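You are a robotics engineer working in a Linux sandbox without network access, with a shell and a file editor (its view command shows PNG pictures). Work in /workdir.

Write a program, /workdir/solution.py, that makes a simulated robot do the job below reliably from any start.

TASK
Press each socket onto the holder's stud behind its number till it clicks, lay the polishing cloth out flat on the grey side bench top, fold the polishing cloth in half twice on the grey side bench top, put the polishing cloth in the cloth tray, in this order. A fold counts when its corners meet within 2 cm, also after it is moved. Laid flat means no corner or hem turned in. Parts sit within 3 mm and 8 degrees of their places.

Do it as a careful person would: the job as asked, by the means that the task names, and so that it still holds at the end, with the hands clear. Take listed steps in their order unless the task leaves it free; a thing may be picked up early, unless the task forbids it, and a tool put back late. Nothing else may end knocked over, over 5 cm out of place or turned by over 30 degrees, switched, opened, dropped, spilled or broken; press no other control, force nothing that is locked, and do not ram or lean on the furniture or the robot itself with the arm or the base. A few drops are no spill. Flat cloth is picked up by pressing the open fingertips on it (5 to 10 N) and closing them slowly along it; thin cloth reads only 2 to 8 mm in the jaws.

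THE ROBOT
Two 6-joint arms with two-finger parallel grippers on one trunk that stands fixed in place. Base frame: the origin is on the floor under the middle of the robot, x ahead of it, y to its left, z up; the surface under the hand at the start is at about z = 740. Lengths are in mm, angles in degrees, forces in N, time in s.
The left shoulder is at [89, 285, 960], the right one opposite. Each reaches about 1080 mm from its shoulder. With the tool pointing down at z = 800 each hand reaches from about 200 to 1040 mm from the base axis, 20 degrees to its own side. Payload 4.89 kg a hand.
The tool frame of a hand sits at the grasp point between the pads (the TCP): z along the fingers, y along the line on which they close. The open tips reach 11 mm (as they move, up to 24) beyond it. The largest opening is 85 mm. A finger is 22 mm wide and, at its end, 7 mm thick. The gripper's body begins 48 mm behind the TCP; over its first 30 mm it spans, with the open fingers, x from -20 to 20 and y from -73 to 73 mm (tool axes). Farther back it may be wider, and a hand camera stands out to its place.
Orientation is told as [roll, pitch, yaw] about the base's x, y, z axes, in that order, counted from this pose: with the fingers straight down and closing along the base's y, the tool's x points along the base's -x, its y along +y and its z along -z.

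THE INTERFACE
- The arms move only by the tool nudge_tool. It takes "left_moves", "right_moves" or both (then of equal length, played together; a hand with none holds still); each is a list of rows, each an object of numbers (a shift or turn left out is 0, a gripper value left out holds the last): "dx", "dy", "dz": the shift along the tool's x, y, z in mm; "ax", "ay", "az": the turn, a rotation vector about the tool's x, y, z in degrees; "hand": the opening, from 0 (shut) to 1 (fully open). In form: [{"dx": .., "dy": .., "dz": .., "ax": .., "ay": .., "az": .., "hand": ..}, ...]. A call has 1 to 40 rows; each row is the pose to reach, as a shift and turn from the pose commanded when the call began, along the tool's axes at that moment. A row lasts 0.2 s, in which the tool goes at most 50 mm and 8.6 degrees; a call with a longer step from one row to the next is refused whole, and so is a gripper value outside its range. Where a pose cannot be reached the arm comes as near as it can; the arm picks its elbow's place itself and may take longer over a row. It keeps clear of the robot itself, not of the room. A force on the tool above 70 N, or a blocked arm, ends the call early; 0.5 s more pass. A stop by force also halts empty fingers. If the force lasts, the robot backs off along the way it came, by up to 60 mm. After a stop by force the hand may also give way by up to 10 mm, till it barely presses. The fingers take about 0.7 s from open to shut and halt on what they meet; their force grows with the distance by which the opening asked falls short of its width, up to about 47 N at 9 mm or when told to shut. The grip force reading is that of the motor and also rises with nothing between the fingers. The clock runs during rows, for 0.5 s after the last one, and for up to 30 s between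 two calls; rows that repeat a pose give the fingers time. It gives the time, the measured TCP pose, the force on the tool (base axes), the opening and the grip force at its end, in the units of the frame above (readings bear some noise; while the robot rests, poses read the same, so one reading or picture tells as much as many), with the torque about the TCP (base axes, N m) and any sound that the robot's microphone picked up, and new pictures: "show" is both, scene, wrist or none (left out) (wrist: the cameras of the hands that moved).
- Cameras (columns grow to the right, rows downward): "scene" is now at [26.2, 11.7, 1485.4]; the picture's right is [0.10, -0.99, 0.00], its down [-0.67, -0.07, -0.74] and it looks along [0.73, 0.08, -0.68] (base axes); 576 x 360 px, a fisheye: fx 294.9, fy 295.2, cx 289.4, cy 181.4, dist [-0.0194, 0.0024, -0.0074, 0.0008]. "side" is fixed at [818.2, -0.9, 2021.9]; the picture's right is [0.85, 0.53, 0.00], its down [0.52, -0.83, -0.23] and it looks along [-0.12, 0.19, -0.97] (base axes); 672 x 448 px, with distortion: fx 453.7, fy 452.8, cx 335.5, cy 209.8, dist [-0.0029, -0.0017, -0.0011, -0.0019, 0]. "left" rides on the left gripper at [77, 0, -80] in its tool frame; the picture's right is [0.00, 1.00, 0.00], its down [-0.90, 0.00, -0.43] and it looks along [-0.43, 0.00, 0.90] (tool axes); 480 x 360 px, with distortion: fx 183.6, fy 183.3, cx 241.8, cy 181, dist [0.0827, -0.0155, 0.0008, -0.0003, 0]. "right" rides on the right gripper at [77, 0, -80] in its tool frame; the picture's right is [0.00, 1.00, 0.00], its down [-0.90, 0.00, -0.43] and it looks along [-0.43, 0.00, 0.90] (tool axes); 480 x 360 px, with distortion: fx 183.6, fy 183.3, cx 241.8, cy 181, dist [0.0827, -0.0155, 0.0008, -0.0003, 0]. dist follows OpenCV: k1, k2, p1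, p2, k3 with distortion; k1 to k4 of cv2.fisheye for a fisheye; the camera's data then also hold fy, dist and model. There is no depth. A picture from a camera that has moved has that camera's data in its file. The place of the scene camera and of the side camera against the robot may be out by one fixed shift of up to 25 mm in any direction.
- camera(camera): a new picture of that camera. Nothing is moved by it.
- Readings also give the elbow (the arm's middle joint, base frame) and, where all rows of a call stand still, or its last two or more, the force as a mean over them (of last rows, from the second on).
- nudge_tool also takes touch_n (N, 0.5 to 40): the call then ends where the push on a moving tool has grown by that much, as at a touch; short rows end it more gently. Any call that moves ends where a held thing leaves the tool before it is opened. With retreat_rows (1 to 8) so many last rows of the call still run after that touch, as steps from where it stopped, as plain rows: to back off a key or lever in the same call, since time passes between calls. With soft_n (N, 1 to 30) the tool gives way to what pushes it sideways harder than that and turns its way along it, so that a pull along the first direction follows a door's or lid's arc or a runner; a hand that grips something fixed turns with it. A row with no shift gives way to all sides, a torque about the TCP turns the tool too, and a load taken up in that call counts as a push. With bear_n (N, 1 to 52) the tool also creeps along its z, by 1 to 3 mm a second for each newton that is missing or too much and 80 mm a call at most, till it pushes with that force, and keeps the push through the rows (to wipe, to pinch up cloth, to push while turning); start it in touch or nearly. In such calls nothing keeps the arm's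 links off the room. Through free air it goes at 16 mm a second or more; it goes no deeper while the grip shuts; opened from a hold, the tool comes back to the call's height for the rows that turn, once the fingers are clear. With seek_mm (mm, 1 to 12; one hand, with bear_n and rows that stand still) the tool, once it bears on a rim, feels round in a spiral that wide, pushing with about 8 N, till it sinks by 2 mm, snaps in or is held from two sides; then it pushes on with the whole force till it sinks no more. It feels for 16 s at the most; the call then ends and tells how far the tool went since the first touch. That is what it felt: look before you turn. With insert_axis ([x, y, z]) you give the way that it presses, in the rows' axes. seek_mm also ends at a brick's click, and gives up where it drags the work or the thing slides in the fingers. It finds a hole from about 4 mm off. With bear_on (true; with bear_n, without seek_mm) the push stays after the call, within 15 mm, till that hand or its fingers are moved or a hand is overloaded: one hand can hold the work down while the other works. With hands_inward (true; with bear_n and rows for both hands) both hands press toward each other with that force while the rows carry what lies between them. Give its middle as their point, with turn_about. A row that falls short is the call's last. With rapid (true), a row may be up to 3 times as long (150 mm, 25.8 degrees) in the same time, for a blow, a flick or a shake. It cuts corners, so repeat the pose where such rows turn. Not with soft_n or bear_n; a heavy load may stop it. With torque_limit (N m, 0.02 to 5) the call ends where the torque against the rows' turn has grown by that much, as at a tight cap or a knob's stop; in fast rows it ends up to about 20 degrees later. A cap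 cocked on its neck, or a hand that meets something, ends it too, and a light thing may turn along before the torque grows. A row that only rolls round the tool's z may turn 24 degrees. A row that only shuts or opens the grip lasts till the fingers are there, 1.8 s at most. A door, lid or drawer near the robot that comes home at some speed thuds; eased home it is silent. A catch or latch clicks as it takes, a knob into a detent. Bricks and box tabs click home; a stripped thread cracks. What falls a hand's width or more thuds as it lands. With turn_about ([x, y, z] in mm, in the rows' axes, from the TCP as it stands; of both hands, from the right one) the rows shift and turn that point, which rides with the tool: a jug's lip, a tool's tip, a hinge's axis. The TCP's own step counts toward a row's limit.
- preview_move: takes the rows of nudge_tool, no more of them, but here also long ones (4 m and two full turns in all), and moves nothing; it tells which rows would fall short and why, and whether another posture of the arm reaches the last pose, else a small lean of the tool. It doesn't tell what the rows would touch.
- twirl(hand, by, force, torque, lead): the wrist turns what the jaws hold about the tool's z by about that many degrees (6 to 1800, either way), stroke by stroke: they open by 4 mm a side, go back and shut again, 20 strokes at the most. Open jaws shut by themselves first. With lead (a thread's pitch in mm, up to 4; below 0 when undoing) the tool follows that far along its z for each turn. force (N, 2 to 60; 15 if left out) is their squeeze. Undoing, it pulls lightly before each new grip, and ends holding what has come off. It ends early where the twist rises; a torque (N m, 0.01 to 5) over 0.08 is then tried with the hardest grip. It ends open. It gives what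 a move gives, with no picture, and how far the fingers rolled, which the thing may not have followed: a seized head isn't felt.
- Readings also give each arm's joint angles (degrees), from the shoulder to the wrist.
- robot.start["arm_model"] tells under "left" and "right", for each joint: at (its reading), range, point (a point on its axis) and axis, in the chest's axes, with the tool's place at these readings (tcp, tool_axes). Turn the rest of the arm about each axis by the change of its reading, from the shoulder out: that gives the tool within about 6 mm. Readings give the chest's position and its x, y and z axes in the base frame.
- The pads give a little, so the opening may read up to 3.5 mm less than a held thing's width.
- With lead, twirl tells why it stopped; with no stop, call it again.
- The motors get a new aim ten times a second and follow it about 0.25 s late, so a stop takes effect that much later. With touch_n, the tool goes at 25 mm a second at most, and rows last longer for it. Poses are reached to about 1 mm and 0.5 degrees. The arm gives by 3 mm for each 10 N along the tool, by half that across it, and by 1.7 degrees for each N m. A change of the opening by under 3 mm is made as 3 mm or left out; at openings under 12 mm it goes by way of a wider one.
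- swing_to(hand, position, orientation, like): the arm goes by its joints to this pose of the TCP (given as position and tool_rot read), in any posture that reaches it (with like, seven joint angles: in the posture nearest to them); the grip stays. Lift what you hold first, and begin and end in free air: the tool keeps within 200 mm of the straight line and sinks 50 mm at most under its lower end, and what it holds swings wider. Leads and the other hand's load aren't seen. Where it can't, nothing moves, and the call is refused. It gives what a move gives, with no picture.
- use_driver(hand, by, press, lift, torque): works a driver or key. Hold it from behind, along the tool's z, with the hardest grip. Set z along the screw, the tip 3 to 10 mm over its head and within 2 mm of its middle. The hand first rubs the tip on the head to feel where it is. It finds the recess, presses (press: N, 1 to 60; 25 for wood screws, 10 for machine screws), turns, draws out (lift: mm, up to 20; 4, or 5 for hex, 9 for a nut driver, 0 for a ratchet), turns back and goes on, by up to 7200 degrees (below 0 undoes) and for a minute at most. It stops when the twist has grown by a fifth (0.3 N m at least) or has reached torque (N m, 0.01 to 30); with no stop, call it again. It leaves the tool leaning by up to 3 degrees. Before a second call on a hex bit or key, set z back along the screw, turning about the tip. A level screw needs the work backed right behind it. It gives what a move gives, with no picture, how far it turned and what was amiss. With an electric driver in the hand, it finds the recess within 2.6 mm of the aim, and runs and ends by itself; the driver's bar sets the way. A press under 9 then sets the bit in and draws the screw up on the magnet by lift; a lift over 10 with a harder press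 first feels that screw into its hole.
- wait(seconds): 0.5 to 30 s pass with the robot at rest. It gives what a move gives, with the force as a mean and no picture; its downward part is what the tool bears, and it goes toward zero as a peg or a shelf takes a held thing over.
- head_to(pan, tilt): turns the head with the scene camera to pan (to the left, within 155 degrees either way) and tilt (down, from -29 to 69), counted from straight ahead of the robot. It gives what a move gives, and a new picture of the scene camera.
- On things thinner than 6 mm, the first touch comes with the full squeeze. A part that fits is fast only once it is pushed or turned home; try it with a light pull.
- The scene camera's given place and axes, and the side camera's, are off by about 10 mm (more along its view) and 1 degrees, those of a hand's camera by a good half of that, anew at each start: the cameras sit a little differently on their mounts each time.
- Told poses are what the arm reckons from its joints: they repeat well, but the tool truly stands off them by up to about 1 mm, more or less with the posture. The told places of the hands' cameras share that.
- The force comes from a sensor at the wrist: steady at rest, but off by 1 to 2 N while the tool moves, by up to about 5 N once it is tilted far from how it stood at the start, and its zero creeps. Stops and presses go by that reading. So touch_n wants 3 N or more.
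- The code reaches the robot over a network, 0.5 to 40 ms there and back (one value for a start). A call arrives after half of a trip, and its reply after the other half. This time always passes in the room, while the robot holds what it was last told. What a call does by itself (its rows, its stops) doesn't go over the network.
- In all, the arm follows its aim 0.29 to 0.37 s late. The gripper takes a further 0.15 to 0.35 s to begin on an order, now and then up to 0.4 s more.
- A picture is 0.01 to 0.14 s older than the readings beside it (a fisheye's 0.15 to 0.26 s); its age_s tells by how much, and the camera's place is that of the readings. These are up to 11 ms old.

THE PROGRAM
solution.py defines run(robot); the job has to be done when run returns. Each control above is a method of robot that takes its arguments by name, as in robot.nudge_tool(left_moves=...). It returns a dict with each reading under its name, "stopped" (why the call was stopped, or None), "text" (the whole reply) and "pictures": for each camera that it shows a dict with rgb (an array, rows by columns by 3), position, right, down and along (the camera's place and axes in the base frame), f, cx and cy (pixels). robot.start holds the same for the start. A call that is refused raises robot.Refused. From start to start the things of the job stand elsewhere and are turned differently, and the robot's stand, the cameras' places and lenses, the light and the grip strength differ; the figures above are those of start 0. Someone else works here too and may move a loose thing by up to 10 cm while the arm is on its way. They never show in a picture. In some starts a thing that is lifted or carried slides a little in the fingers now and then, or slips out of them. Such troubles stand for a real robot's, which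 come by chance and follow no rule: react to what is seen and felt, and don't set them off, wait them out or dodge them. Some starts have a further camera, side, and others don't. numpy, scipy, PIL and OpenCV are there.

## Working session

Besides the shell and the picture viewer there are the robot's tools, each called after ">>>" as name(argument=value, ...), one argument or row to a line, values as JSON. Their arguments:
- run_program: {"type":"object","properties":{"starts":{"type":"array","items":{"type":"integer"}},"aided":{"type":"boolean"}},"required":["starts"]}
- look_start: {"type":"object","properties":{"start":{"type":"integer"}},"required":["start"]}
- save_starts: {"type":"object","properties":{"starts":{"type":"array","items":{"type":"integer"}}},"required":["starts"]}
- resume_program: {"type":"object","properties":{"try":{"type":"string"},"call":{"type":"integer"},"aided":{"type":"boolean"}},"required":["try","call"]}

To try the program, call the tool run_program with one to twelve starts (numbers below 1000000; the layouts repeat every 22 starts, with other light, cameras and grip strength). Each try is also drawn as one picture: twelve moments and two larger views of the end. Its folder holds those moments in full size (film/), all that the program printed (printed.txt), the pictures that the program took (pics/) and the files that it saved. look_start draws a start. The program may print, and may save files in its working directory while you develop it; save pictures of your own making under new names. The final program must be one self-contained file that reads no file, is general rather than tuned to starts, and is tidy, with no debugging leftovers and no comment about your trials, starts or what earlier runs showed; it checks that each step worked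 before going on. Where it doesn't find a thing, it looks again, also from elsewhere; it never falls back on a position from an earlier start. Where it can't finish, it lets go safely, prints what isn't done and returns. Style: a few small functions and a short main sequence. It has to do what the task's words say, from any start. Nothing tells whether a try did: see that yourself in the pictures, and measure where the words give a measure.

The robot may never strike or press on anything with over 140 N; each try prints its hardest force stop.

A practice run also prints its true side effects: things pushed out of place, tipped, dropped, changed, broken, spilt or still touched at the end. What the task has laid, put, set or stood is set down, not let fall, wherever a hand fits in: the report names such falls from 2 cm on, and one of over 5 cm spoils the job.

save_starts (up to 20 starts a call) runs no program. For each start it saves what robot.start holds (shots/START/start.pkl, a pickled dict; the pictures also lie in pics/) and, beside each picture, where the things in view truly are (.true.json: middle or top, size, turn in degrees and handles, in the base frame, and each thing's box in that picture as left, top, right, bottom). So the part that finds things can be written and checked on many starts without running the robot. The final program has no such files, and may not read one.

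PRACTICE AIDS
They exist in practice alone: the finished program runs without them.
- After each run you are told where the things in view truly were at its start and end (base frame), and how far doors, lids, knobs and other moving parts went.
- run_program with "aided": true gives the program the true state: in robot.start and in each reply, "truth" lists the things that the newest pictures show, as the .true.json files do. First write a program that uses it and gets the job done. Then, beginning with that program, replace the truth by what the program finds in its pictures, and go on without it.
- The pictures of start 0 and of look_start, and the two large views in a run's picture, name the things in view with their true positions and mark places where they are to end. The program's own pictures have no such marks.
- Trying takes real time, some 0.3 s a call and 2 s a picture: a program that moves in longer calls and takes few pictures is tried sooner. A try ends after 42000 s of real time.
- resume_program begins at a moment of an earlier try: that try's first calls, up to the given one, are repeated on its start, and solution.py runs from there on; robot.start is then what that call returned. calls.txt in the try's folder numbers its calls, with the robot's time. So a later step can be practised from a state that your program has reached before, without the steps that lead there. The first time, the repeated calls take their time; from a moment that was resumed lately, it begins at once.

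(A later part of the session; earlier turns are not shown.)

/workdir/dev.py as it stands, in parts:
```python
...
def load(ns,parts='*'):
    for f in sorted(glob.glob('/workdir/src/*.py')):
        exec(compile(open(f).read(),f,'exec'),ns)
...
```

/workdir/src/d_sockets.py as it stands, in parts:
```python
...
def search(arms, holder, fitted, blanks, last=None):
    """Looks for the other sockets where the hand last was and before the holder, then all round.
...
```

>>> run_program(
  starts=[110,111,112,113,114,115,116,117,118,119,120,121],
)

```text
start 110: the program ran to its end; ended at 1089 s after 501 calls; force stops 0; side effects: none; picture: runs/061_start110/film.png
truly, at the start (base frame, mm): ten millimetre socket middle [620.0, 449.0, 763.0], turned -90.0 degrees; eleven millimetre socket middle [680.0, 425.0, 763.0], turned -53.0 degrees; twelve millimetre socket middle [620.0, 303.0, 763.0], turned -16.0 degrees; thirteen millimetre socket middle [680.0, 328.0, 763.0], turned 21.0 degrees; fourteen millimetre socket middle [680.0, 522.0, 763.0], turned 58.0 degrees; fifteen millimetre socket middle [620.0, 352.0, 763.0], turned 95.0 degrees; seventeen millimetre socket middle [680.0, 376.0, 763.0], turned 132.0 degrees; nineteen millimetre socket middle [620.0, 400.0, 763.0], turned 169.0 degrees; twenty-one millimetre socket middle [680.0, 473.0, 763.0], turned -154.0 degrees; twenty-two millimetre socket middle [620.0, 497.0, 763.0], turned -117.0 degrees; twenty-four millimetre socket middle [680.0, 279.0, 763.0], turned -80.0 degrees; polishing cloth middle [750.0, 10.0, 762.0], its own corners [[759.0, 138.0, 741.0], [739.0, 18.0, 741.0], [696.0, -113.0, 747.0], [755.0, -94.0, 783.0]], 19% lying open; grey side bench top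 top [863.0, 95.0, 740.0], turned -90.0 degrees; cloth tray inside top [719.0, -251.0, 744.0], turned -113.0 degrees; draining pan middle [650.0, 400.0, 746.0], turned -90.0 degrees; socket holder middle [820.0, 375.0, 751.0], turned -90.0 degrees
truly, at the end (base frame, mm): ten millimetre socket middle [859.0, 478.0, 771.0], turned -85.0 degrees; eleven millimetre socket middle [859.0, 436.0, 771.0], turned -57.0 degrees; twelve millimetre socket middle [858.0, 394.0, 771.0], turned -17.0 degrees; thirteen millimetre socket middle [858.0, 352.0, 771.0], turned 20.0 degrees; fourteen millimetre socket middle [857.0, 310.0, 771.0], turned 57.0 degrees; fifteen millimetre socket middle [857.0, 268.0, 771.0], turned 96.0 degrees; seventeen millimetre socket middle [797.0, 476.0, 771.0], turned 131.0 degrees; nineteen millimetre socket middle [796.0, 425.0, 771.0], turned 78.0 degrees; twenty-one millimetre socket middle [796.0, 374.0, 771.0], turned -155.0 degrees; twenty-two millimetre socket middle [795.0, 323.0, 771.0], turned -118.0 degrees; twenty-four millimetre socket middle [795.0, 272.0, 771.0], turned -80.0 degrees; polishing cloth middle [725.0, -250.0, 747.0], its own corners [[827.0, -218.0, 753.0], [830.0, -218.0, 748.0], [836.0, -216.0, 746.0], [832.0, -211.0, 745.0]], 27% lying open; grey side bench top top [863.0, 95.0, 740.0], turned -90.0 degrees; cloth tray inside top [718.0, -252.0, 744.0], turned -113.0 degrees; draining pan middle [650.0, 400.0, 746.0], turned -90.0 degrees; cloth tray middle [718.0, -252.0, 757.0], turned -113.0 degrees

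start 111: the program ran to its end; ended at 1061 s after 501 calls; force stops 0; side effects: none; picture: runs/061_start111/film.png
truly, at the start (base frame, mm): ten millimetre socket middle [670.0, 499.0, 763.0], turned -90.0 degrees; eleven millimetre socket middle [730.0, 475.0, 763.0], turned -53.0 degrees; twelve millimetre socket middle [670.0, 353.0, 763.0], turned -16.0 degrees; thirteen millimetre socket middle [748.0, 382.0, 755.0], turned 107.0 degrees; fourteen millimetre socket middle [730.0, 572.0, 763.0], turned 58.0 degrees; fifteen millimetre socket middle [670.0, 402.0, 763.0], turned 95.0 degrees; seventeen millimetre socket middle [730.0, 426.0, 763.0], turned 132.0 degrees; nineteen millimetre socket middle [670.0, 450.0, 763.0], turned 169.0 degrees; twenty-one millimetre socket middle [730.0, 523.0, 763.0], turned -154.0 degrees; twenty-two millimetre socket middle [670.0, 547.0, 763.0], turned -117.0 degrees; twenty-four millimetre socket middle [730.0, 329.0, 763.0], turned -80.0 degrees; polishing cloth middle [800.0, 58.0, 760.0], its own corners [[809.0, 188.0, 741.0], [790.0, 68.0, 741.0], [742.0, -65.0, 741.0], [789.0, -46.0, 752.0]], 20% lying open; grey side bench top top [913.0, 145.0, 740.0], turned -90.0 degrees; cloth tray inside top [772.0, -231.0, 744.0], turned -77.0 degrees; draining pan middle [700.0, 450.0, 746.0], turned -90.0 degrees; cloth tray middle [772.0, -231.0, 757.0], turned -77.0 degrees
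truly, at the end (base frame, mm): ten millimetre socket middle [906.0, 530.0, 771.0], turned -91.0 degrees; eleven millimetre socket middle [906.0, 488.0, 771.0], turned -53.0 degrees; twelve millimetre socket middle [906.0, 446.0, 771.0], turned -15.0 degrees; thirteen millimetre socket middle [907.0, 404.0, 771.0], turned -74.0 degrees; fourteen millimetre socket middle [907.0, 362.0, 771.0], turned 58.0 degrees; fifteen millimetre socket middle [907.0, 320.0, 771.0], turned 97.0 degrees; seventeen millimetre socket middle [844.0, 526.0, 771.0], turned 117.0 degrees; nineteen millimetre socket middle [844.0, 475.0, 771.0], turned 169.0 degrees; twenty-one millimetre socket middle [845.0, 424.0, 771.0], turned -154.0 degrees; twenty-two millimetre socket middle [845.0, 373.0, 771.0], turned -117.0 degrees; twenty-four millimetre socket middle [845.0, 322.0, 771.0], turned -79.0 degrees; polishing cloth middle [775.0, -224.0, 747.0], its own corners [[836.0, -138.0, 756.0], [844.0, -139.0, 752.0], [844.0, -133.0, 751.0], [838.0, -131.0, 745.0]], 27% lying open; grey side bench top top [913.0, 145.0, 740.0], turned -90.0 degrees; cloth tray inside top [773.0, -230.0, 744.0], turned -77.0 degrees; draining pan middle [696.0, 449.0, 746.0], turned -91.0 degrees; cloth tray middle [773.0, -230.0, 757.0], turned -77.0 degrees

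start 112: the program ran to its end; ended at 964 s after 477 calls; force stops 0; side effects: none; picture: runs/061_start112/film.png
truly, at the start (base frame, mm): ten millimetre socket middle [620.0, 499.0, 763.0], turned -90.0 degrees; eleven millimetre socket middle [680.0, 475.0, 763.0], turned -53.0 degrees; twelve millimetre socket middle [620.0, 353.0, 763.0], turned -16.0 degrees; thirteen millimetre socket middle [680.0, 378.0, 763.0], turned 21.0 degrees; fourteen millimetre socket middle [680.0, 572.0, 763.0], turned 58.0 degrees; fifteen millimetre socket middle [620.0, 402.0, 763.0], turned 95.0 degrees; seventeen millimetre socket middle [680.0, 426.0, 763.0], turned 132.0 degrees; nineteen millimetre socket middle [620.0, 450.0, 763.0], turned 169.0 degrees; twenty-one millimetre socket middle [680.0, 523.0, 763.0], turned -154.0 degrees; twenty-two millimetre socket middle [620.0, 547.0, 763.0], turned -117.0 degrees; twenty-four millimetre socket middle [680.0, 329.0, 763.0], turned -80.0 degrees; polishing cloth middle [742.0, 70.0, 763.0], its own corners [[759.0, 188.0, 741.0], [739.0, 68.0, 741.0], [687.0, -33.0, 779.0], [702.0, 130.0, 750.0]], 20% lying open; grey side bench top top [863.0, 145.0, 740.0], turned -90.0 degrees; cloth tray inside top [733.0, -155.0, 744.0], turned -94.0 degrees; draining pan middle [650.0, 450.0, 746.0], turned -90.0 degrees; socket holder middle [820.0, 425.0, 751.0], turned -90.0 degrees
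truly, at the end (base frame, mm): ten millimetre socket middle [860.0, 529.0, 771.0], turned -89.0 degrees; eleven millimetre socket middle [859.0, 487.0, 771.0], turned -54.0 degrees; twelve millimetre socket middle [859.0, 445.0, 771.0], turned -17.0 degrees; thirteen millimetre socket middle [858.0, 403.0, 771.0], turned 21.0 degrees; fourteen millimetre socket middle [858.0, 361.0, 771.0], turned 58.0 degrees; fifteen millimetre socket middle [857.0, 319.0, 771.0], turned 98.0 degrees; seventeen millimetre socket middle [798.0, 527.0, 771.0], turned 132.0 degrees; nineteen millimetre socket middle [797.0, 476.0, 771.0], turned 168.0 degrees; twenty-one millimetre socket middle [797.0, 425.0, 771.0], turned -155.0 degrees; twenty-two millimetre socket middle [796.0, 374.0, 771.0], turned -118.0 degrees; twenty-four millimetre socket middle [795.0, 323.0, 771.0], turned -80.0 degrees; polishing cloth middle [742.0, -147.0, 748.0], its own corners [[831.0, -79.0, 749.0], [820.0, -79.0, 750.0], [832.0, -73.0, 746.0], [830.0, -74.0, 748.0]], 27% lying open; grey side bench top top [863.0, 145.0, 740.0], turned -90.0 degrees; cloth tray inside top [733.0, -153.0, 744.0], turned -94.0 degrees; draining pan middle [650.0, 450.0, 746.0], turned -90.0 degrees; cloth tray middle [733.0, -153.0, 757.0], turned -94.0 degrees

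start 113: the program ran to its end; ended at 968 s after 449 calls; force stops 0; side effects: none; picture: runs/061_start113/film.png
truly, at the start (base frame, mm): ten millimetre socket middle [620.0, 399.0, 763.0], turned -90.0 degrees; eleven millimetre socket middle [680.0, 375.0, 763.0], turned -53.0 degrees; twelve millimetre socket middle [620.0, 253.0, 763.0], turned -16.0 degrees; thirteen millimetre socket middle [680.0, 278.0, 763.0], turned 21.0 degrees; fourteen millimetre socket middle [680.0, 472.0, 763.0], turned 58.0 degrees; fifteen millimetre socket middle [620.0, 302.0, 763.0], turned 95.0 degrees; seventeen millimetre socket middle [680.0, 326.0, 763.0], turned 132.0 degrees; nineteen millimetre socket middle [620.0, 350.0, 763.0], turned 169.0 degrees; twenty-one millimetre socket middle [680.0, 423.0, 763.0], turned -154.0 degrees; twenty-two millimetre socket middle [620.0, 447.0, 763.0], turned -117.0 degrees; twenty-four millimetre socket middle [680.0, 229.0, 763.0], turned -80.0 degrees; polishing cloth middle [750.0, -42.0, 760.0], its own corners [[759.0, 88.0, 741.0], [740.0, -32.0, 741.0], [692.0, -165.0, 741.0], [739.0, -146.0, 752.0]], 20% lying open; grey side bench top top [863.0, 45.0, 740.0], turned -90.0 degrees; cloth tray inside top [737.0, -315.0, 744.0], turned -102.0 degrees; draining pan middle [650.0, 350.0, 746.0], turned -90.0 degrees; cloth tray middle [737.0, -315.0, 757.0], turned -102.0 degrees
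truly, at the end (base frame, mm): ten millimetre socket middle [858.0, 428.0, 771.0], turned -89.0 degrees; eleven millimetre socket middle [859.0, 386.0, 771.0], turned -53.0 degrees; twelve millimetre socket middle [859.0, 344.0, 771.0], turned -12.0 degrees; thirteen millimetre socket middle [859.0, 302.0, 771.0], turned 21.0 degrees; fourteen millimetre socket middle [859.0, 260.0, 771.0], turned 58.0 degrees; fifteen millimetre socket middle [860.0, 218.0, 771.0], turned 96.0 degrees; seventeen millimetre socket middle [796.0, 425.0, 771.0], turned 132.0 degrees; nineteen millimetre socket middle [797.0, 374.0, 771.0], turned 169.0 degrees; twenty-one millimetre socket middle [797.0, 323.0, 771.0], turned -153.0 degrees; twenty-two millimetre socket middle [797.0, 272.0, 771.0], turned -117.0 degrees; twenty-four millimetre socket middle [798.0, 221.0, 771.0], turned -79.0 degrees; polishing cloth middle [750.0, -314.0, 747.0], its own corners [[847.0, -259.0, 749.0], [848.0, -254.0, 747.0], [848.0, -255.0, 745.0], [842.0, -259.0, 751.0]], 26% lying open; grey side bench top top [863.0, 45.0, 740.0], turned -90.0 degrees; cloth tray inside top [739.0, -316.0, 744.0], turned -103.0 degrees; draining pan middle [650.0, 350.0, 746.0], turned -90.0 degrees; cloth tray middle [739.0, -316.0, 757.0], turned -103.0 degrees

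start 114: the program ran to its end; ended at 899 s after 433 calls; force stops 0; side effects: none; picture: runs/061_start114/film.png
truly, at the start (base frame, mm): ten millimetre socket middle [620.0, 449.0, 763.0], turned -90.0 degrees; eleven millimetre socket middle [680.0, 425.0, 763.0], turned -53.0 degrees; twelve millimetre socket middle [620.0, 303.0, 763.0], turned -16.0 degrees; thirteen millimetre socket middle [680.0, 328.0, 763.0], turned 21.0 degrees; fourteen millimetre socket middle [680.0, 522.0, 763.0], turned 58.0 degrees; fifteen millimetre socket middle [620.0, 352.0, 763.0], turned 95.0 degrees; seventeen millimetre socket middle [680.0, 376.0, 763.0], turned 132.0 degrees; nineteen millimetre socket middle [620.0, 400.0, 763.0], turned 169.0 degrees; twenty-one millimetre socket middle [680.0, 473.0, 763.0], turned -154.0 degrees; twenty-two millimetre socket middle [620.0, 497.0, 763.0], turned -117.0 degrees; twenty-four millimetre socket middle [680.0, 279.0, 763.0], turned -80.0 degrees; polishing cloth middle [750.0, 8.0, 760.0], its own corners [[759.0, 138.0, 741.0], [740.0, 18.0, 741.0], [692.0, -115.0, 741.0], [739.0, -96.0, 752.0]], 20% lying open; grey side bench top top [863.0, 95.0, 740.0], turned -90.0 degrees; cloth tray inside top [718.0, -279.0, 744.0], turned -80.0 degrees; draining pan middle [650.0, 400.0, 746.0], turned -90.0 degrees; socket holder middle [820.0, 375.0, 751.0], turned -90.0 degrees
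truly, at the end (base frame, mm): ten millimetre socket middle [856.0, 479.0, 771.0], turned -90.0 degrees; eleven millimetre socket middle [856.0, 437.0, 771.0], turned -53.0 degrees; twelve millimetre socket middle [856.0, 395.0, 771.0], turned -16.0 degrees; thirteen millimetre socket middle [855.0, 353.0, 771.0], turned 21.0 degrees; fourteen millimetre socket middle [855.0, 311.0, 771.0], turned 59.0 degrees; fifteen millimetre socket middle [855.0, 269.0, 771.0], turned 95.0 degrees; seventeen millimetre socket middle [794.0, 476.0, 771.0], turned 132.0 degrees; nineteen millimetre socket middle [794.0, 425.0, 771.0], turned 168.0 degrees; twenty-one millimetre socket middle [793.0, 374.0, 771.0], turned -154.0 degrees; twenty-two millimetre socket middle [793.0, 323.0, 771.0], turned -116.0 degrees; twenty-four millimetre socket middle [793.0, 272.0, 771.0], turned -80.0 degrees; polishing cloth middle [720.0, -277.0, 747.0], its own corners [[791.0, -189.0, 748.0], [786.0, -189.0, 751.0], [791.0, -189.0, 745.0], [790.0, -189.0, 747.0]], 26% lying open; grey side bench top top [863.0, 95.0, 740.0], turned -90.0 degrees; cloth tray inside top [718.0, -279.0, 744.0], turned -81.0 degrees; draining pan middle [650.0, 400.0, 746.0], turned -90.0 degrees; cloth tray middle [718.0, -279.0, 757.0], turned -81.0 degrees

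start 115: the program ran to its end; ended at 941 s after 436 calls; force stops 0; side effects: none; picture: runs/061_start115/film.png
truly, at the start (base frame, mm): ten millimetre socket middle [670.0, 499.0, 763.0], turned -90.0 degrees; eleven millimetre socket middle [730.0, 475.0, 763.0], turned -53.0 degrees; twelve millimetre socket middle [670.0, 353.0, 763.0], turned -16.0 degrees; thirteen millimetre socket middle [730.0, 378.0, 763.0], turned 21.0 degrees; fourteen millimetre socket middle [730.0, 572.0, 763.0], turned 58.0 degrees; fifteen millimetre socket middle [670.0, 402.0, 763.0], turned 95.0 degrees; seventeen millimetre socket middle [730.0, 426.0, 763.0], turned 132.0 degrees; nineteen millimetre socket middle [670.0, 450.0, 763.0], turned 169.0 degrees; twenty-one millimetre socket middle [730.0, 523.0, 763.0], turned -154.0 degrees; twenty-two millimetre socket middle [670.0, 547.0, 763.0], turned -117.0 degrees; twenty-four millimetre socket middle [730.0, 329.0, 763.0], turned -80.0 degrees; polishing cloth middle [800.0, 58.0, 760.0], its own corners [[809.0, 188.0, 741.0], [790.0, 68.0, 741.0], [742.0, -65.0, 741.0], [789.0, -46.0, 752.0]], 20% lying open; grey side bench top top [913.0, 145.0, 740.0], turned -90.0 degrees; cloth tray inside top [765.0, -205.0, 744.0], turned -98.0 degrees; draining pan middle [700.0, 450.0, 746.0], turned -90.0 degrees; socket holder middle [870.0, 425.0, 751.0], turned -90.0 degrees
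truly, at the end (base frame, mm): ten millimetre socket middle [907.0, 530.0, 771.0], turned -90.0 degrees; eleven millimetre socket middle [907.0, 488.0, 771.0], turned -52.0 degrees; twelve millimetre socket middle [907.0, 446.0, 772.0], turned -15.0 degrees; thirteen millimetre socket middle [909.0, 404.0, 771.0], turned 22.0 degrees; fourteen millimetre socket middle [909.0, 362.0, 771.0], turned 58.0 degrees; fifteen millimetre socket middle [910.0, 320.0, 771.0], turned 95.0 degrees; seventeen millimetre socket middle [845.0, 526.0, 771.0], turned 133.0 degrees; nineteen millimetre socket middle [846.0, 475.0, 771.0], turned 170.0 degrees; twenty-one millimetre socket middle [846.0, 424.0, 771.0], turned -153.0 degrees; twenty-two millimetre socket middle [847.0, 373.0, 771.0], turned -116.0 degrees; twenty-four millimetre socket middle [848.0, 322.0, 771.0], turned -79.0 degrees; polishing cloth middle [773.0, -192.0, 747.0], its own corners [[864.0, -128.0, 750.0], [860.0, -126.0, 751.0], [866.0, -126.0, 745.0], [863.0, -125.0, 747.0]], 26% lying open; grey side bench top top [913.0, 145.0, 740.0], turned -90.0 degrees; cloth tray inside top [766.0, -199.0, 744.0], turned -99.0 degrees; draining pan middle [700.0, 450.0, 746.0], turned -90.0 degrees; cloth tray middle [766.0, -199.0, 757.0], turned -99.0 degrees

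start 116: the program ran to its end; ended at 1082 s after 519 calls; force stops 0; side effects: none; picture: runs/061_start116/film.png
truly, at the start (base frame, mm): ten millimetre socket middle [570.0, 399.0, 763.0], turned -90.0 degrees; eleven millimetre socket middle [630.0, 375.0, 763.0], turned -53.0 degrees; twelve millimetre socket middle [570.0, 254.0, 763.0], turned -16.0 degrees; thirteen millimetre socket middle [630.0, 278.0, 763.0], turned 21.0 degrees; fourteen millimetre socket middle [630.0, 472.0, 763.0], turned 58.0 degrees; fifteen millimetre socket middle [570.0, 302.0, 763.0], turned 95.0 degrees; seventeen millimetre socket middle [630.0, 326.0, 763.0], turned 132.0 degrees; nineteen millimetre socket middle [570.0, 351.0, 763.0], turned 169.0 degrees; twenty-one millimetre socket middle [630.0, 423.0, 763.0], turned -154.0 degrees; twenty-two millimetre socket middle [570.0, 448.0, 763.0], turned -117.0 degrees; twenty-four millimetre socket middle [630.0, 229.0, 763.0], turned -80.0 degrees; polishing cloth middle [693.0, -36.0, 763.0], its own corners [[709.0, 88.0, 741.0], [689.0, -32.0, 741.0], [650.0, -165.0, 751.0], [619.0, -71.0, 773.0]], 18% lying open; grey side bench top top [813.0, 45.0, 740.0], turned -90.0 degrees; cloth tray inside top [679.0, -283.0, 744.0], turned -65.0 degrees; draining pan middle [600.0, 350.0, 746.0], turned -90.0 degrees; cloth tray middle [679.0, -283.0, 757.0], turned -65.0 degrees
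truly, at the end (base frame, mm): ten millimetre socket middle [809.0, 429.0, 771.0], turned -90.0 degrees; eleven millimetre socket middle [809.0, 387.0, 771.0], turned -56.0 degrees; twelve millimetre socket middle [808.0, 345.0, 771.0], turned -15.0 degrees; thirteen millimetre socket middle [808.0, 303.0, 771.0], turned 16.0 degrees; fourteen millimetre socket middle [808.0, 261.0, 771.0], turned 58.0 degrees; fifteen millimetre socket middle [807.0, 219.0, 771.0], turned 97.0 degrees; seventeen millimetre socket middle [747.0, 426.0, 771.0], turned 132.0 degrees; nineteen millimetre socket middle [747.0, 375.0, 771.0], turned 169.0 degrees; twenty-one millimetre socket middle [746.0, 324.0, 771.0], turned -154.0 degrees; twenty-two millimetre socket middle [746.0, 273.0, 771.0], turned -116.0 degrees; twenty-four millimetre socket middle [745.0, 222.0, 771.0], turned -78.0 degrees; polishing cloth middle [675.0, -283.0, 747.0], its own corners [[711.0, -181.0, 752.0], [717.0, -177.0, 745.0], [717.0, -178.0, 747.0], [716.0, -182.0, 748.0]], 27% lying open; grey side bench top top [813.0, 45.0, 740.0], turned -90.0 degrees; cloth tray inside top [677.0, -283.0, 744.0], turned -65.0 degrees; draining pan middle [601.0, 350.0, 746.0], turned -90.0 degrees; cloth tray middle [677.0, -283.0, 757.0], turned -65.0 degrees

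start 117: the program ran to its end; ended at 1051 s after 481 calls; force stops 0; side effects: none; picture: runs/061_start117/film.png
truly, at the start (base frame, mm): ten millimetre socket middle [620.0, 449.0, 763.0], turned -90.0 degrees; eleven millimetre socket middle [680.0, 425.0, 763.0], turned -53.0 degrees; twelve millimetre socket middle [620.0, 303.0, 763.0], turned -16.0 degrees; thirteen millimetre socket middle [680.0, 328.0, 763.0], turned 21.0 degrees; fourteen millimetre socket middle [680.0, 522.0, 763.0], turned 58.0 degrees; fifteen millimetre socket middle [620.0, 352.0, 763.0], turned 95.0 degrees; seventeen millimetre socket middle [680.0, 376.0, 763.0], turned 132.0 degrees; nineteen millimetre socket middle [620.0, 400.0, 763.0], turned 169.0 degrees; twenty-one millimetre socket middle [680.0, 473.0, 763.0], turned -154.0 degrees; twenty-two millimetre socket middle [620.0, 497.0, 763.0], turned -117.0 degrees; twenty-four millimetre socket middle [680.0, 279.0, 763.0], turned -80.0 degrees; polishing cloth middle [750.0, 8.0, 760.0], its own corners [[759.0, 138.0, 741.0], [740.0, 18.0, 741.0], [692.0, -115.0, 741.0], [739.0, -96.0, 752.0]], 20% lying open; grey side bench top top [863.0, 95.0, 740.0], turned -90.0 degrees; cloth tray inside top [722.0, -279.0, 744.0], turned -103.0 degrees; draining pan middle [650.0, 400.0, 746.0], turned -90.0 degrees; socket holder middle [820.0, 375.0, 751.0], turned -90.0 degrees
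truly, at the end (base frame, mm): ten millimetre socket middle [858.0, 480.0, 771.0], turned -90.0 degrees; eleven millimetre socket middle [858.0, 438.0, 771.0], turned -54.0 degrees; twelve millimetre socket middle [859.0, 396.0, 771.0], turned -15.0 degrees; thirteen millimetre socket middle [858.0, 354.0, 771.0], turned 11.0 degrees; fourteen millimetre socket middle [859.0, 312.0, 771.0], turned 58.0 degrees; fifteen millimetre socket middle [859.0, 270.0, 771.0], turned 98.0 degrees; seventeen millimetre socket middle [796.0, 477.0, 771.0], turned 131.0 degrees; nineteen millimetre socket middle [796.0, 426.0, 771.0], turned 169.0 degrees; twenty-one millimetre socket middle [797.0, 375.0, 771.0], turned -154.0 degrees; twenty-two millimetre socket middle [797.0, 324.0, 771.0], turned -117.0 degrees; twenty-four millimetre socket middle [797.0, 273.0, 771.0], turned -80.0 degrees; polishing cloth middle [722.0, -276.0, 748.0], its own corners [[819.0, -217.0, 745.0], [816.0, -218.0, 755.0], [822.0, -224.0, 748.0], [821.0, -221.0, 746.0]], 26% lying open; grey side bench top top [863.0, 95.0, 740.0], turned -90.0 degrees; cloth tray inside top [722.0, -278.0, 744.0], turned -103.0 degrees; draining pan middle [650.0, 400.0, 746.0], turned -90.0 degrees; cloth tray middle [722.0, -278.0, 757.0], turned -103.0 degrees

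start 118: the program ran to its end; ended at 914 s after 429 calls; force stops 0; side effects: none; picture: runs/061_start118/film.png
truly, at the start (base frame, mm): ten millimetre socket middle [570.0, 399.0, 763.0], turned -90.0 degrees; eleven millimetre socket middle [630.0, 375.0, 763.0], turned -53.0 degrees; twelve millimetre socket middle [570.0, 254.0, 763.0], turned -16.0 degrees; thirteen millimetre socket middle [630.0, 278.0, 763.0], turned 21.0 degrees; fourteen millimetre socket middle [630.0, 472.0, 763.0], turned 58.0 degrees; fifteen millimetre socket middle [570.0, 302.0, 763.0], turned 95.0 degrees; seventeen millimetre socket middle [630.0, 327.0, 763.0], turned 132.0 degrees; nineteen millimetre socket middle [570.0, 351.0, 763.0], turned 169.0 degrees; twenty-one millimetre socket middle [630.0, 423.0, 763.0], turned -154.0 degrees; twenty-two millimetre socket middle [570.0, 448.0, 763.0], turned -117.0 degrees; twenty-four millimetre socket middle [630.0, 229.0, 763.0], turned -80.0 degrees; polishing cloth middle [700.0, -42.0, 760.0], its own corners [[709.0, 89.0, 741.0], [689.0, -32.0, 741.0], [642.0, -165.0, 741.0], [686.0, -144.0, 753.0]], 20% lying open; grey side bench top top [813.0, 45.0, 740.0], turned -90.0 degrees; cloth tray inside top [674.0, -311.0, 744.0], turned -59.0 degrees; draining pan middle [600.0, 350.0, 746.0], turned -90.0 degrees; socket holder middle [770.0, 325.0, 751.0], turned -90.0 degrees
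truly, at the end (base frame, mm): ten millimetre socket middle [800.0, 430.0, 771.0], turned -88.0 degrees; eleven millimetre socket middle [802.0, 388.0, 771.0], turned -53.0 degrees; twelve millimetre socket middle [804.0, 346.0, 771.0], turned -13.0 degrees; thirteen millimetre socket middle [806.0, 304.0, 771.0], turned 23.0 degrees; fourteen millimetre socket middle [808.0, 262.0, 771.0], turned 61.0 degrees; fifteen millimetre socket middle [810.0, 220.0, 771.0], turned 98.0 degrees; seventeen millimetre socket middle [739.0, 424.0, 771.0], turned 135.0 degrees; nineteen millimetre socket middle [741.0, 373.0, 771.0], turned 172.0 degrees; twenty-one millimetre socket middle [743.0, 322.0, 771.0], turned -152.0 degrees; twenty-two millimetre socket middle [746.0, 271.0, 771.0], turned -115.0 degrees; twenty-four millimetre socket middle [748.0, 220.0, 771.0], turned -76.0 degrees; polishing cloth middle [674.0, -322.0, 747.0], its own corners [[705.0, -217.0, 750.0], [704.0, -219.0, 752.0], [704.0, -212.0, 745.0], [704.0, -213.0, 747.0]], 27% lying open; grey side bench top top [813.0, 45.0, 740.0], turned -90.0 degrees; cloth tray inside top [673.0, -319.0, 744.0], turned -59.0 degrees; draining pan middle [600.0, 350.0, 746.0], turned -90.0 degrees; cloth tray middle [673.0, -319.0, 757.0], turned -59.0 degrees

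start 119: the program ran to its end; ended at 1004 s after 485 calls; force stops 0; side effects: none; picture: runs/061_start119/film.png
truly, at the start (base frame, mm): ten millimetre socket middle [620.0, 399.0, 763.0], turned -90.0 degrees; eleven millimetre socket middle [680.0, 375.0, 763.0], turned -53.0 degrees; twelve millimetre socket middle [620.0, 253.0, 763.0], turned -16.0 degrees; thirteen millimetre socket middle [680.0, 278.0, 763.0], turned 21.0 degrees; fourteen millimetre socket middle [680.0, 472.0, 763.0], turned 58.0 degrees; fifteen millimetre socket middle [620.0, 302.0, 763.0], turned 95.0 degrees; seventeen millimetre socket middle [680.0, 326.0, 763.0], turned 132.0 degrees; nineteen millimetre socket middle [620.0, 350.0, 763.0], turned 169.0 degrees; twenty-one millimetre socket middle [680.0, 423.0, 763.0], turned -154.0 degrees; twenty-two millimetre socket middle [620.0, 447.0, 763.0], turned -117.0 degrees; twenty-four millimetre socket middle [680.0, 229.0, 763.0], turned -80.0 degrees; polishing cloth middle [740.0, -29.0, 763.0], its own corners [[759.0, 88.0, 741.0], [738.0, -32.0, 741.0], [682.0, -153.0, 762.0], [704.0, 32.0, 745.0]], 22% lying open; grey side bench top top [863.0, 45.0, 740.0], turned -90.0 degrees; cloth tray inside top [712.0, -270.0, 744.0], turned -64.0 degrees; cloth tray middle [712.0, -270.0, 757.0], turned -64.0 degrees; draining pan middle [650.0, 350.0, 746.0], turned -90.0 degrees
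truly, at the end (base frame, mm): ten millimetre socket middle [860.0, 426.0, 771.0], turned -91.0 degrees; eleven millimetre socket middle [859.0, 384.0, 771.0], turned -54.0 degrees; twelve millimetre socket middle [859.0, 342.0, 771.0], turned -11.0 degrees; thirteen millimetre socket middle [858.0, 300.0, 771.0], turned 20.0 degrees; fourteen millimetre socket middle [857.0, 258.0, 771.0], turned 56.0 degrees; fifteen millimetre socket middle [856.0, 216.0, 771.0], turned 95.0 degrees; seventeen millimetre socket middle [798.0, 424.0, 771.0], turned 131.0 degrees; nineteen millimetre socket middle [797.0, 373.0, 771.0], turned 168.0 degrees; twenty-one millimetre socket middle [796.0, 322.0, 771.0], turned 175.0 degrees; twenty-two millimetre socket middle [795.0, 271.0, 771.0], turned 177.0 degrees; twenty-four millimetre socket middle [794.0, 220.0, 771.0], turned -81.0 degrees; polishing cloth middle [711.0, -253.0, 748.0], its own corners [[755.0, -150.0, 745.0], [746.0, -151.0, 760.0], [752.0, -150.0, 754.0], [755.0, -149.0, 748.0]], 27% lying open; grey side bench top top [863.0, 45.0, 740.0], turned -90.0 degrees; cloth tray inside top [711.0, -264.0, 744.0], turned -64.0 degrees; draining pan middle [650.0, 350.0, 746.0], turned -90.0 degrees; cloth tray middle [711.0, -264.0, 757.0], turned -64.0 degrees

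start 120: the program ran to its end; ended at 1067 s after 487 calls; force stops 0; side effects: none; picture: runs/061_start120/film.png
truly, at the start (base frame, mm): ten millimetre socket middle [570.0, 449.0, 763.0], turned -90.0 degrees; eleven millimetre socket middle [630.0, 425.0, 763.0], turned -53.0 degrees; twelve millimetre socket middle [570.0, 304.0, 763.0], turned -16.0 degrees; thirteen millimetre socket middle [630.0, 328.0, 763.0], turned 21.0 degrees; fourteen millimetre socket middle [630.0, 522.0, 763.0], turned 58.0 degrees; fifteen millimetre socket middle [570.0, 352.0, 763.0], turned 95.0 degrees; seventeen millimetre socket middle [630.0, 376.0, 763.0], turned 132.0 degrees; nineteen millimetre socket middle [570.0, 401.0, 763.0], turned 169.0 degrees; twenty-one millimetre socket middle [630.0, 473.0, 763.0], turned -154.0 degrees; twenty-two millimetre socket middle [570.0, 498.0, 763.0], turned -117.0 degrees; twenty-four millimetre socket middle [630.0, 279.0, 763.0], turned -80.0 degrees; polishing cloth middle [703.0, 9.0, 763.0], its own corners [[708.0, 139.0, 741.0], [690.0, 18.0, 741.0], [652.0, -111.0, 745.0], [698.0, -96.0, 783.0]], 19% lying open; grey side bench top top [813.0, 95.0, 740.0], turned -90.0 degrees; cloth tray inside top [683.0, -226.0, 744.0], turned -68.0 degrees; cloth tray middle [683.0, -226.0, 757.0], turned -68.0 degrees; draining pan middle [600.0, 400.0, 746.0], turned -90.0 degrees
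truly, at the end (base frame, mm): ten millimetre socket middle [807.0, 482.0, 771.0], turned -88.0 degrees; eleven millimetre socket middle [808.0, 440.0, 771.0], turned -52.0 degrees; twelve millimetre socket middle [810.0, 398.0, 771.0], turned -14.0 degrees; thirteen millimetre socket middle [811.0, 356.0, 771.0], turned 23.0 degrees; fourteen millimetre socket middle [812.0, 314.0, 771.0], turned 60.0 degrees; fifteen millimetre socket middle [813.0, 272.0, 771.0], turned 93.0 degrees; seventeen millimetre socket middle [745.0, 477.0, 771.0], turned 134.0 degrees; nineteen millimetre socket middle [747.0, 426.0, 771.0], turned 171.0 degrees; twenty-one millimetre socket middle [748.0, 375.0, 771.0], turned -152.0 degrees; twenty-two millimetre socket middle [749.0, 324.0, 771.0], turned -116.0 degrees; twenty-four millimetre socket middle [751.0, 274.0, 771.0], turned -78.0 degrees; polishing cloth middle [684.0, -227.0, 747.0], its own corners [[731.0, -123.0, 745.0], [731.0, -123.0, 747.0], [730.0, -124.0, 748.0], [726.0, -125.0, 750.0]], 27% lying open; grey side bench top top [813.0, 95.0, 740.0], turned -90.0 degrees; cloth tray inside top [681.0, -228.0, 744.0], turned -68.0 degrees; draining pan middle [600.0, 400.0, 746.0], turned -90.0 degrees; cloth tray middle [681.0, -228.0, 757.0], turned -68.0 degrees

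start 121: the program ran to its end; ended at 978 s after 450 calls; force stops 0; side effects: none; picture: runs/061_start121/film.png
truly, at the start (base frame, mm): ten millimetre socket middle [620.0, 399.0, 763.0], turned -90.0 degrees; eleven millimetre socket middle [680.0, 375.0, 763.0], turned -53.0 degrees; twelve millimetre socket middle [620.0, 253.0, 763.0], turned -16.0 degrees; thirteen millimetre socket middle [680.0, 278.0, 763.0], turned 21.0 degrees; fourteen millimetre socket middle [680.0, 472.0, 763.0], turned 58.0 degrees; fifteen millimetre socket middle [620.0, 302.0, 763.0], turned 95.0 degrees; seventeen millimetre socket middle [680.0, 326.0, 763.0], turned 132.0 degrees; nineteen millimetre socket middle [620.0, 350.0, 763.0], turned 169.0 degrees; twenty-one millimetre socket middle [680.0, 423.0, 763.0], turned -154.0 degrees; twenty-two millimetre socket middle [620.0, 447.0, 763.0], turned -117.0 degrees; twenty-four millimetre socket middle [680.0, 229.0, 763.0], turned -80.0 degrees; polishing cloth middle [750.0, -42.0, 760.0], its own corners [[759.0, 88.0, 741.0], [740.0, -32.0, 741.0], [692.0, -165.0, 741.0], [741.0, -146.0, 751.0]], 20% lying open; grey side bench top top [863.0, 45.0, 740.0], turned -90.0 degrees; cloth tray inside top [685.0, -293.0, 744.0], turned -88.0 degrees; draining pan middle [650.0, 350.0, 746.0], turned -90.0 degrees; cloth tray middle [685.0, -293.0, 757.0], turned -88.0 degrees
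truly, at the end (base frame, mm): ten millimetre socket middle [857.0, 430.0, 771.0], turned -90.0 degrees; eleven millimetre socket middle [857.0, 388.0, 771.0], turned -52.0 degrees; twelve millimetre socket middle [857.0, 346.0, 771.0], turned -14.0 degrees; thirteen millimetre socket middle [858.0, 304.0, 771.0], turned 21.0 degrees; fourteen millimetre socket middle [858.0, 262.0, 771.0], turned 59.0 degrees; fifteen millimetre socket middle [858.0, 220.0, 771.0], turned 96.0 degrees; seventeen millimetre socket middle [795.0, 427.0, 771.0], turned 133.0 degrees; nineteen millimetre socket middle [795.0, 376.0, 771.0], turned 170.0 degrees; twenty-one millimetre socket middle [795.0, 325.0, 771.0], turned -153.0 degrees; twenty-two millimetre socket middle [796.0, 274.0, 771.0], turned -116.0 degrees; twenty-four millimetre socket middle [796.0, 223.0, 771.0], turned -78.0 degrees; polishing cloth middle [682.0, -276.0, 748.0], its own corners [[756.0, -198.0, 756.0], [760.0, -200.0, 750.0], [767.0, -196.0, 750.0], [760.0, -195.0, 745.0]], 27% lying open; grey side bench top top [863.0, 45.0, 740.0], turned -90.0 degrees; cloth tray inside top [686.0, -287.0, 744.0], turned -88.0 degrees; draining pan middle [650.0, 350.0, 746.0], turned -90.0 degrees; cloth tray middle [686.0, -287.0, 757.0], turned -88.0 degrees
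```

```bash
cd /workdir && cmp solution.py runs/061_start121/solution.py && echo "solution.py is the file that ran"; wc -c runs/061_*/printed.txt | tail -1; python - <<'E'
import numpy as np
C={110:[[827,-218,753],[830,-218,748],[836,-216,746],[832,-211,745]],
111:[[836,-138,756],[844,-139,752],[844,-133,751],[838,-131,745]],
112:[[831,-79,749],[820,-79,750],[832,-73,746],[830,-74,748]],
113:[[847,-259,749],[848,-254,747],[848,-255,745],[842,-259,751]],
114:[[791,-189,748],[786,-189,751],[791,-189,745],[790,-189,747]],
115:[[864,-128,750],[860,-126,751],[866,-126,745],[863,-125,747]],
116:[[711,-181,752],[717,-177,745],[717,-178,747],[716,-182,748]],
117:[[819,-217,745],[816,-218,755],[822,-224,748],[821,-221,746]],
118:[[705,-217,750],[704,-219,752],[704,-212,745],[704,-213,747]],
119:[[755,-150,745],[746,-151,760],[752,-150,754],[755,-149,748]],
120:[[731,-123,745],[731,-123,747],[730,-124,748],[726,-125,750]],
121:[[756,-198,756],[760,-200,750],[767,-196,750],[760,-195,745]]}
print({k:round(float(max(np.linalg.norm(np.subtract(a,b)) for a in c for b in c)),1) for k,c in C.items()})
E
for d in runs/061_*; do echo "$d $(awk '{print $NF}' $d/calls.txt | sort | uniq -c | tr '\n' ' ')"; done; ls runs/061_start115/pics | tail -4; ls runs/061_start115/film
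```

```text
solution.py is the file that ran
0 total
{110: 11.7, 111: 13.2, 112: 14.0, 113: 9.4, 114: 7.8, 115: 8.5, 116: 10.0, 117: 11.0, 118: 9.9, 119: 17.5, 120: 7.3, 121: 12.7}
runs/061_start110     122 camera     376 nudge_tool       3 preview_move 
runs/061_start111     115 camera     382 nudge_tool       3 preview_move 
runs/061_start112     111 camera     362 nudge_tool       4 preview_move 
runs/061_start113      99 camera     346 nudge_tool       3 preview_move 
runs/061_start114      97 camera     333 nudge_tool       2 preview_move 
runs/061_start115      97 camera     336 nudge_tool       2 preview_move 
runs/061_start116     131 camera     386 nudge_tool       2 preview_move 
runs/061_start117     110 camera     368 nudge_tool       3 preview_move 
runs/061_start118      97 camera     330 nudge_tool       2 preview_move 
runs/061_start119     111 camera     369 nudge_tool       4 preview_move 
runs/061_start120     110 camera     373 nudge_tool       4 preview_move 
runs/061_start121      99 camera     347 nudge_tool       3 preview_move 
476_right.json
476_right.png
485_right.json
485_right.png
00_0s.png
01_27s.png
02_84s.png
03_115s.png
04_152s.png
05_237s.png
06_293s.png
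07_406s.png
08_518s.png
09_643s.png
10_887s.png
11_941s.png
```

View /workdir/runs/061_start119/film.png

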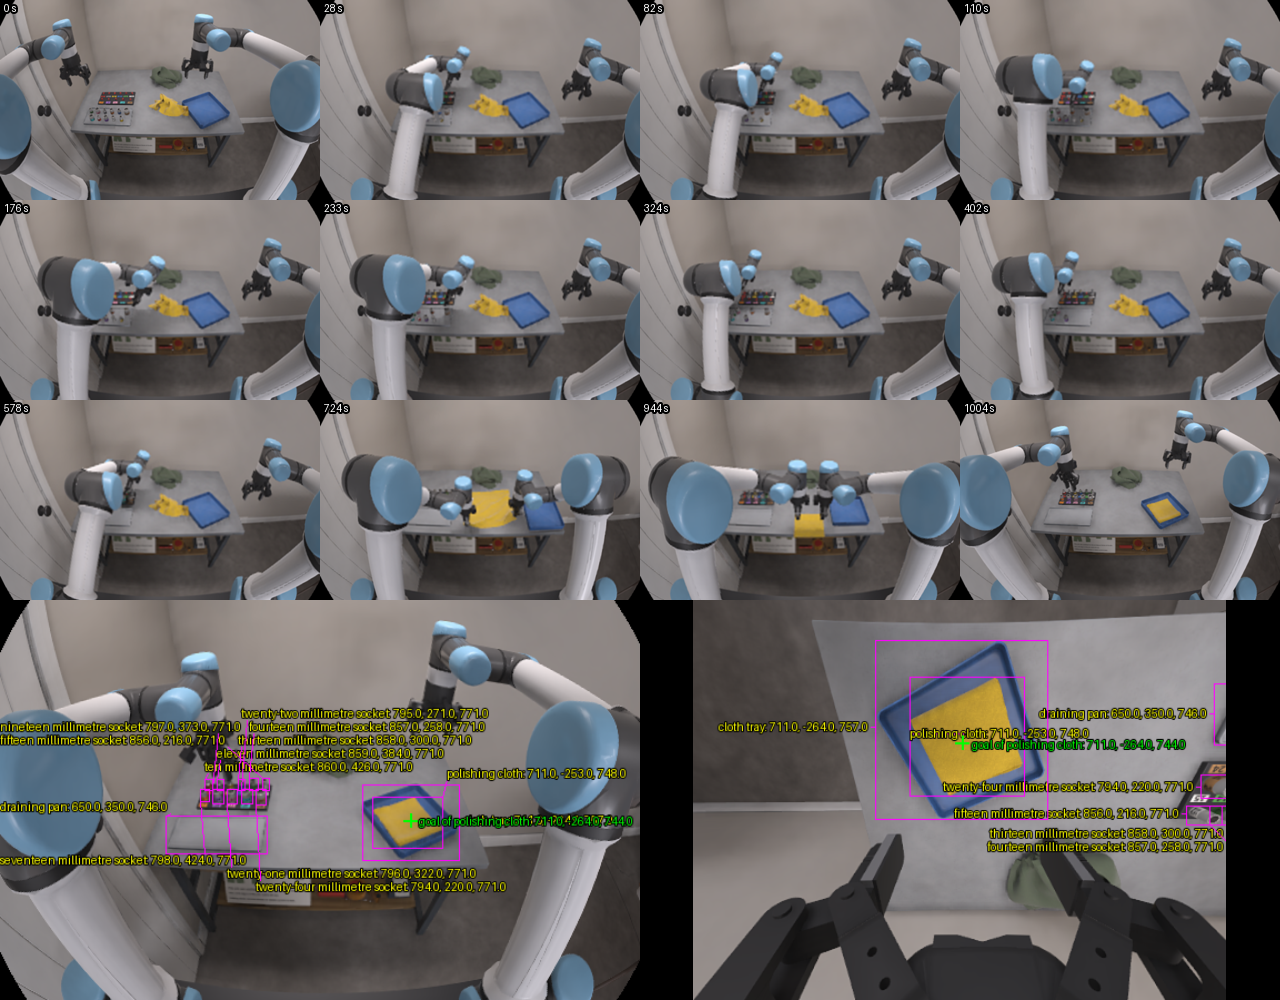

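View /workdir/runs/061_start115/film.png

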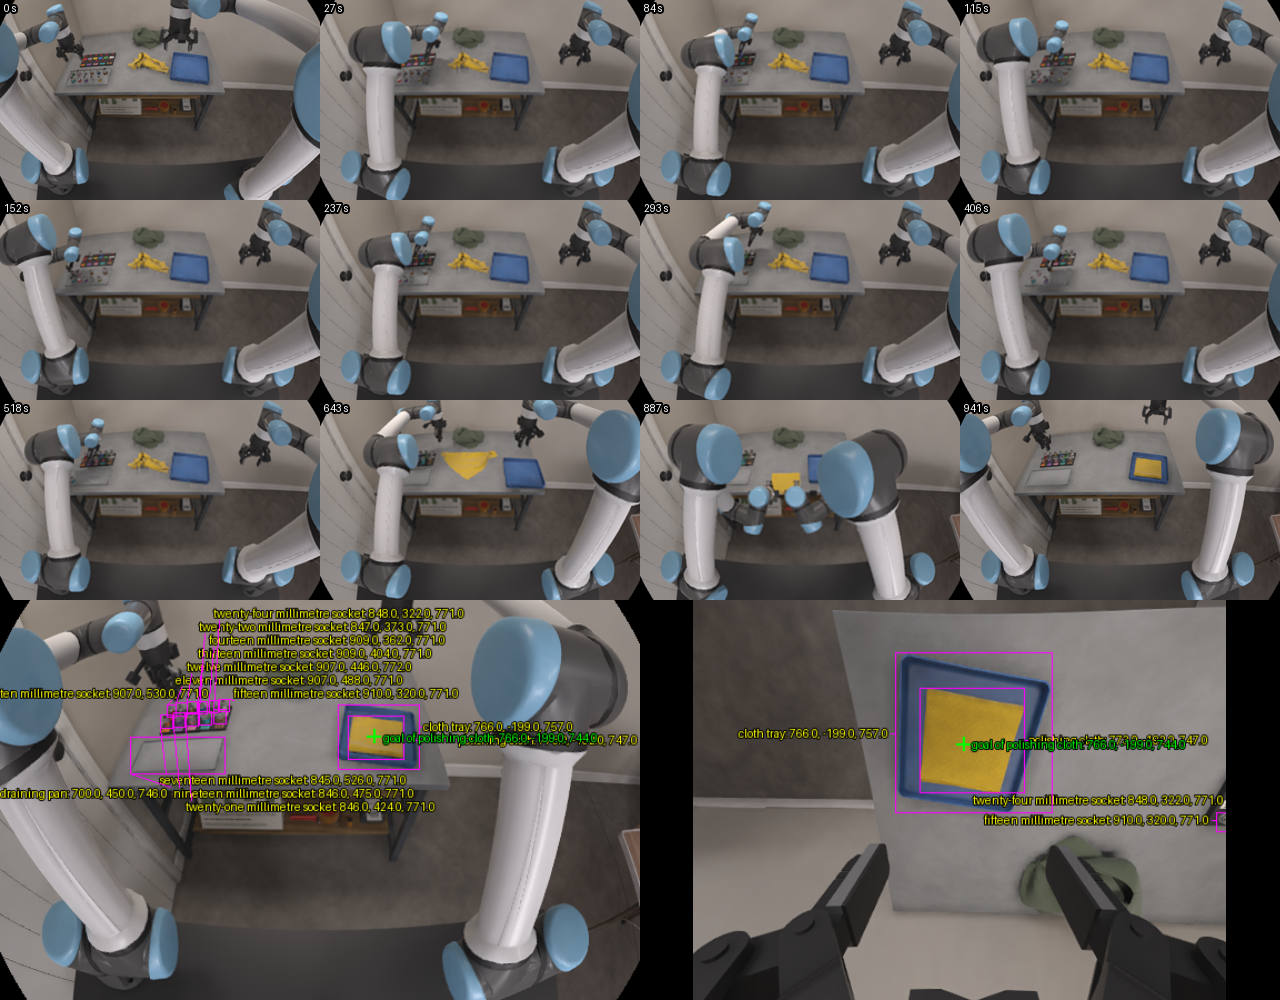

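```bash
cd /workdir && python - <<'E'
import glob,json,re,numpy as np
for d in sorted(glob.glob('runs/061_*'))+sorted(glob.glob('runs/059_*')):
    P=[]
    for f in sorted(glob.glob(d+'/pics/*_left.json')):
        j=json.load(open(f)); P.append((int(re.search(r'/(\d+)_',f).group(1)),np.array(j['position']),np.array(j['along'])))
    again=[n for n,p,a in P if n>30 and abs(p[2]-(752.5+180+80))<8 and a[2]<-0.85]
    close=[n for n,p,a in P if n>30 and abs(p[2]-(752.5+60+80*0.883+77*0.469))<4 and abs(p[2]-919.2)<3 ]
    print(d[5:],'searched again at',again, 'z of leaned looks',sorted({int(p[2]//6*6) for n,p,a in P if p[2]<870})[:4])
E
```

```text
061_start110 searched again at [61, 61] z of leaned looks []
061_start111 searched again at [61, 61] z of leaned looks []
061_start112 searched again at [61] z of leaned looks []
061_start113 searched again at [] z of leaned looks []
061_start114 searched again at [] z of leaned looks []
061_start115 searched again at [] z of leaned looks []
061_start116 searched again at [61, 61, 61] z of leaned looks []
061_start117 searched again at [61] z of leaned looks []
061_start118 searched again at [] z of leaned looks []
061_start119 searched again at [61] z of leaned looks []
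061_start120 searched again at [61] z of leaned looks []
061_start121 searched again at [] z of leaned looks []
059_start100 searched again at [59] z of leaned looks []
059_start101 searched again at [59] z of leaned looks []
059_start102 searched again at [59, 59, 59] z of leaned looks []
059_start103 searched again at [59, 59] z of leaned looks []
059_start104 searched again at [59, 59] z of leaned looks []
059_start105 searched again at [] z of leaned looks []
059_start106 searched again at [] z of leaned looks []
059_start107 searched again at [59, 59] z of leaned looks []
059_start108 searched again at [59] z of leaned looks []
059_start109 searched again at [59] z of leaned looks []
```

```bash
cd /workdir && python - <<'E'
import glob,json,re,os,numpy as np,cv2
rows=[]
for d in sorted(glob.glob('runs/061_*')):
    P=[]
    for f in glob.glob(d+'/pics/*_left.json'):
        j=json.load(open(f)); P.append((int(os.path.basename(f).split('_')[0]),np.array(j['position']),np.array(j['along']),f[:-5]+'.png'))
    P.sort(key=lambda r:r[0])
    for i,(n,p,a,f) in enumerate(P):
        if n>30 and abs(p[2]-1012.5)<8 and a[2]<-0.85:
            ims=[]
            for k in (i-2,i-1,i+1,i+4):
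                im=cv2.resize(cv2.imread(P[k][3]),(400,300)); cv2.putText(im,f'{d[-3:]} #{P[k][0]}',(4,18),0,0.6,(0,255,255),2); ims.append(im)
            rows.append(np.hstack(ims)); print(d[-3:],n,[r[0] for r in P[i-5:i+1]])
cv2.imwrite('pics/re1.png',np.vstack(rows[:6])); cv2.imwrite('pics/re2.png',np.vstack(rows[6:]))
E
```

```text
110 72 [49, 58, 65, 67, 69, 72]
110 190 [168, 170, 172, 177, 181, 190]
111 309 [277, 281, 284, 293, 298, 309]
111 334 [315, 317, 319, 321, 324, 334]
112 183 [159, 167, 172, 174, 177, 183]
116 57 [33, 36, 38, 40, 45, 57]
116 97 [74, 76, 78, 83, 87, 97]
116 302 [279, 287, 292, 294, 296, 302]
117 59 [36, 38, 40, 45, 49, 59]
119 104 [78, 87, 93, 95, 97, 104]
120 158 [133, 141, 146, 149, 151, 158]
```

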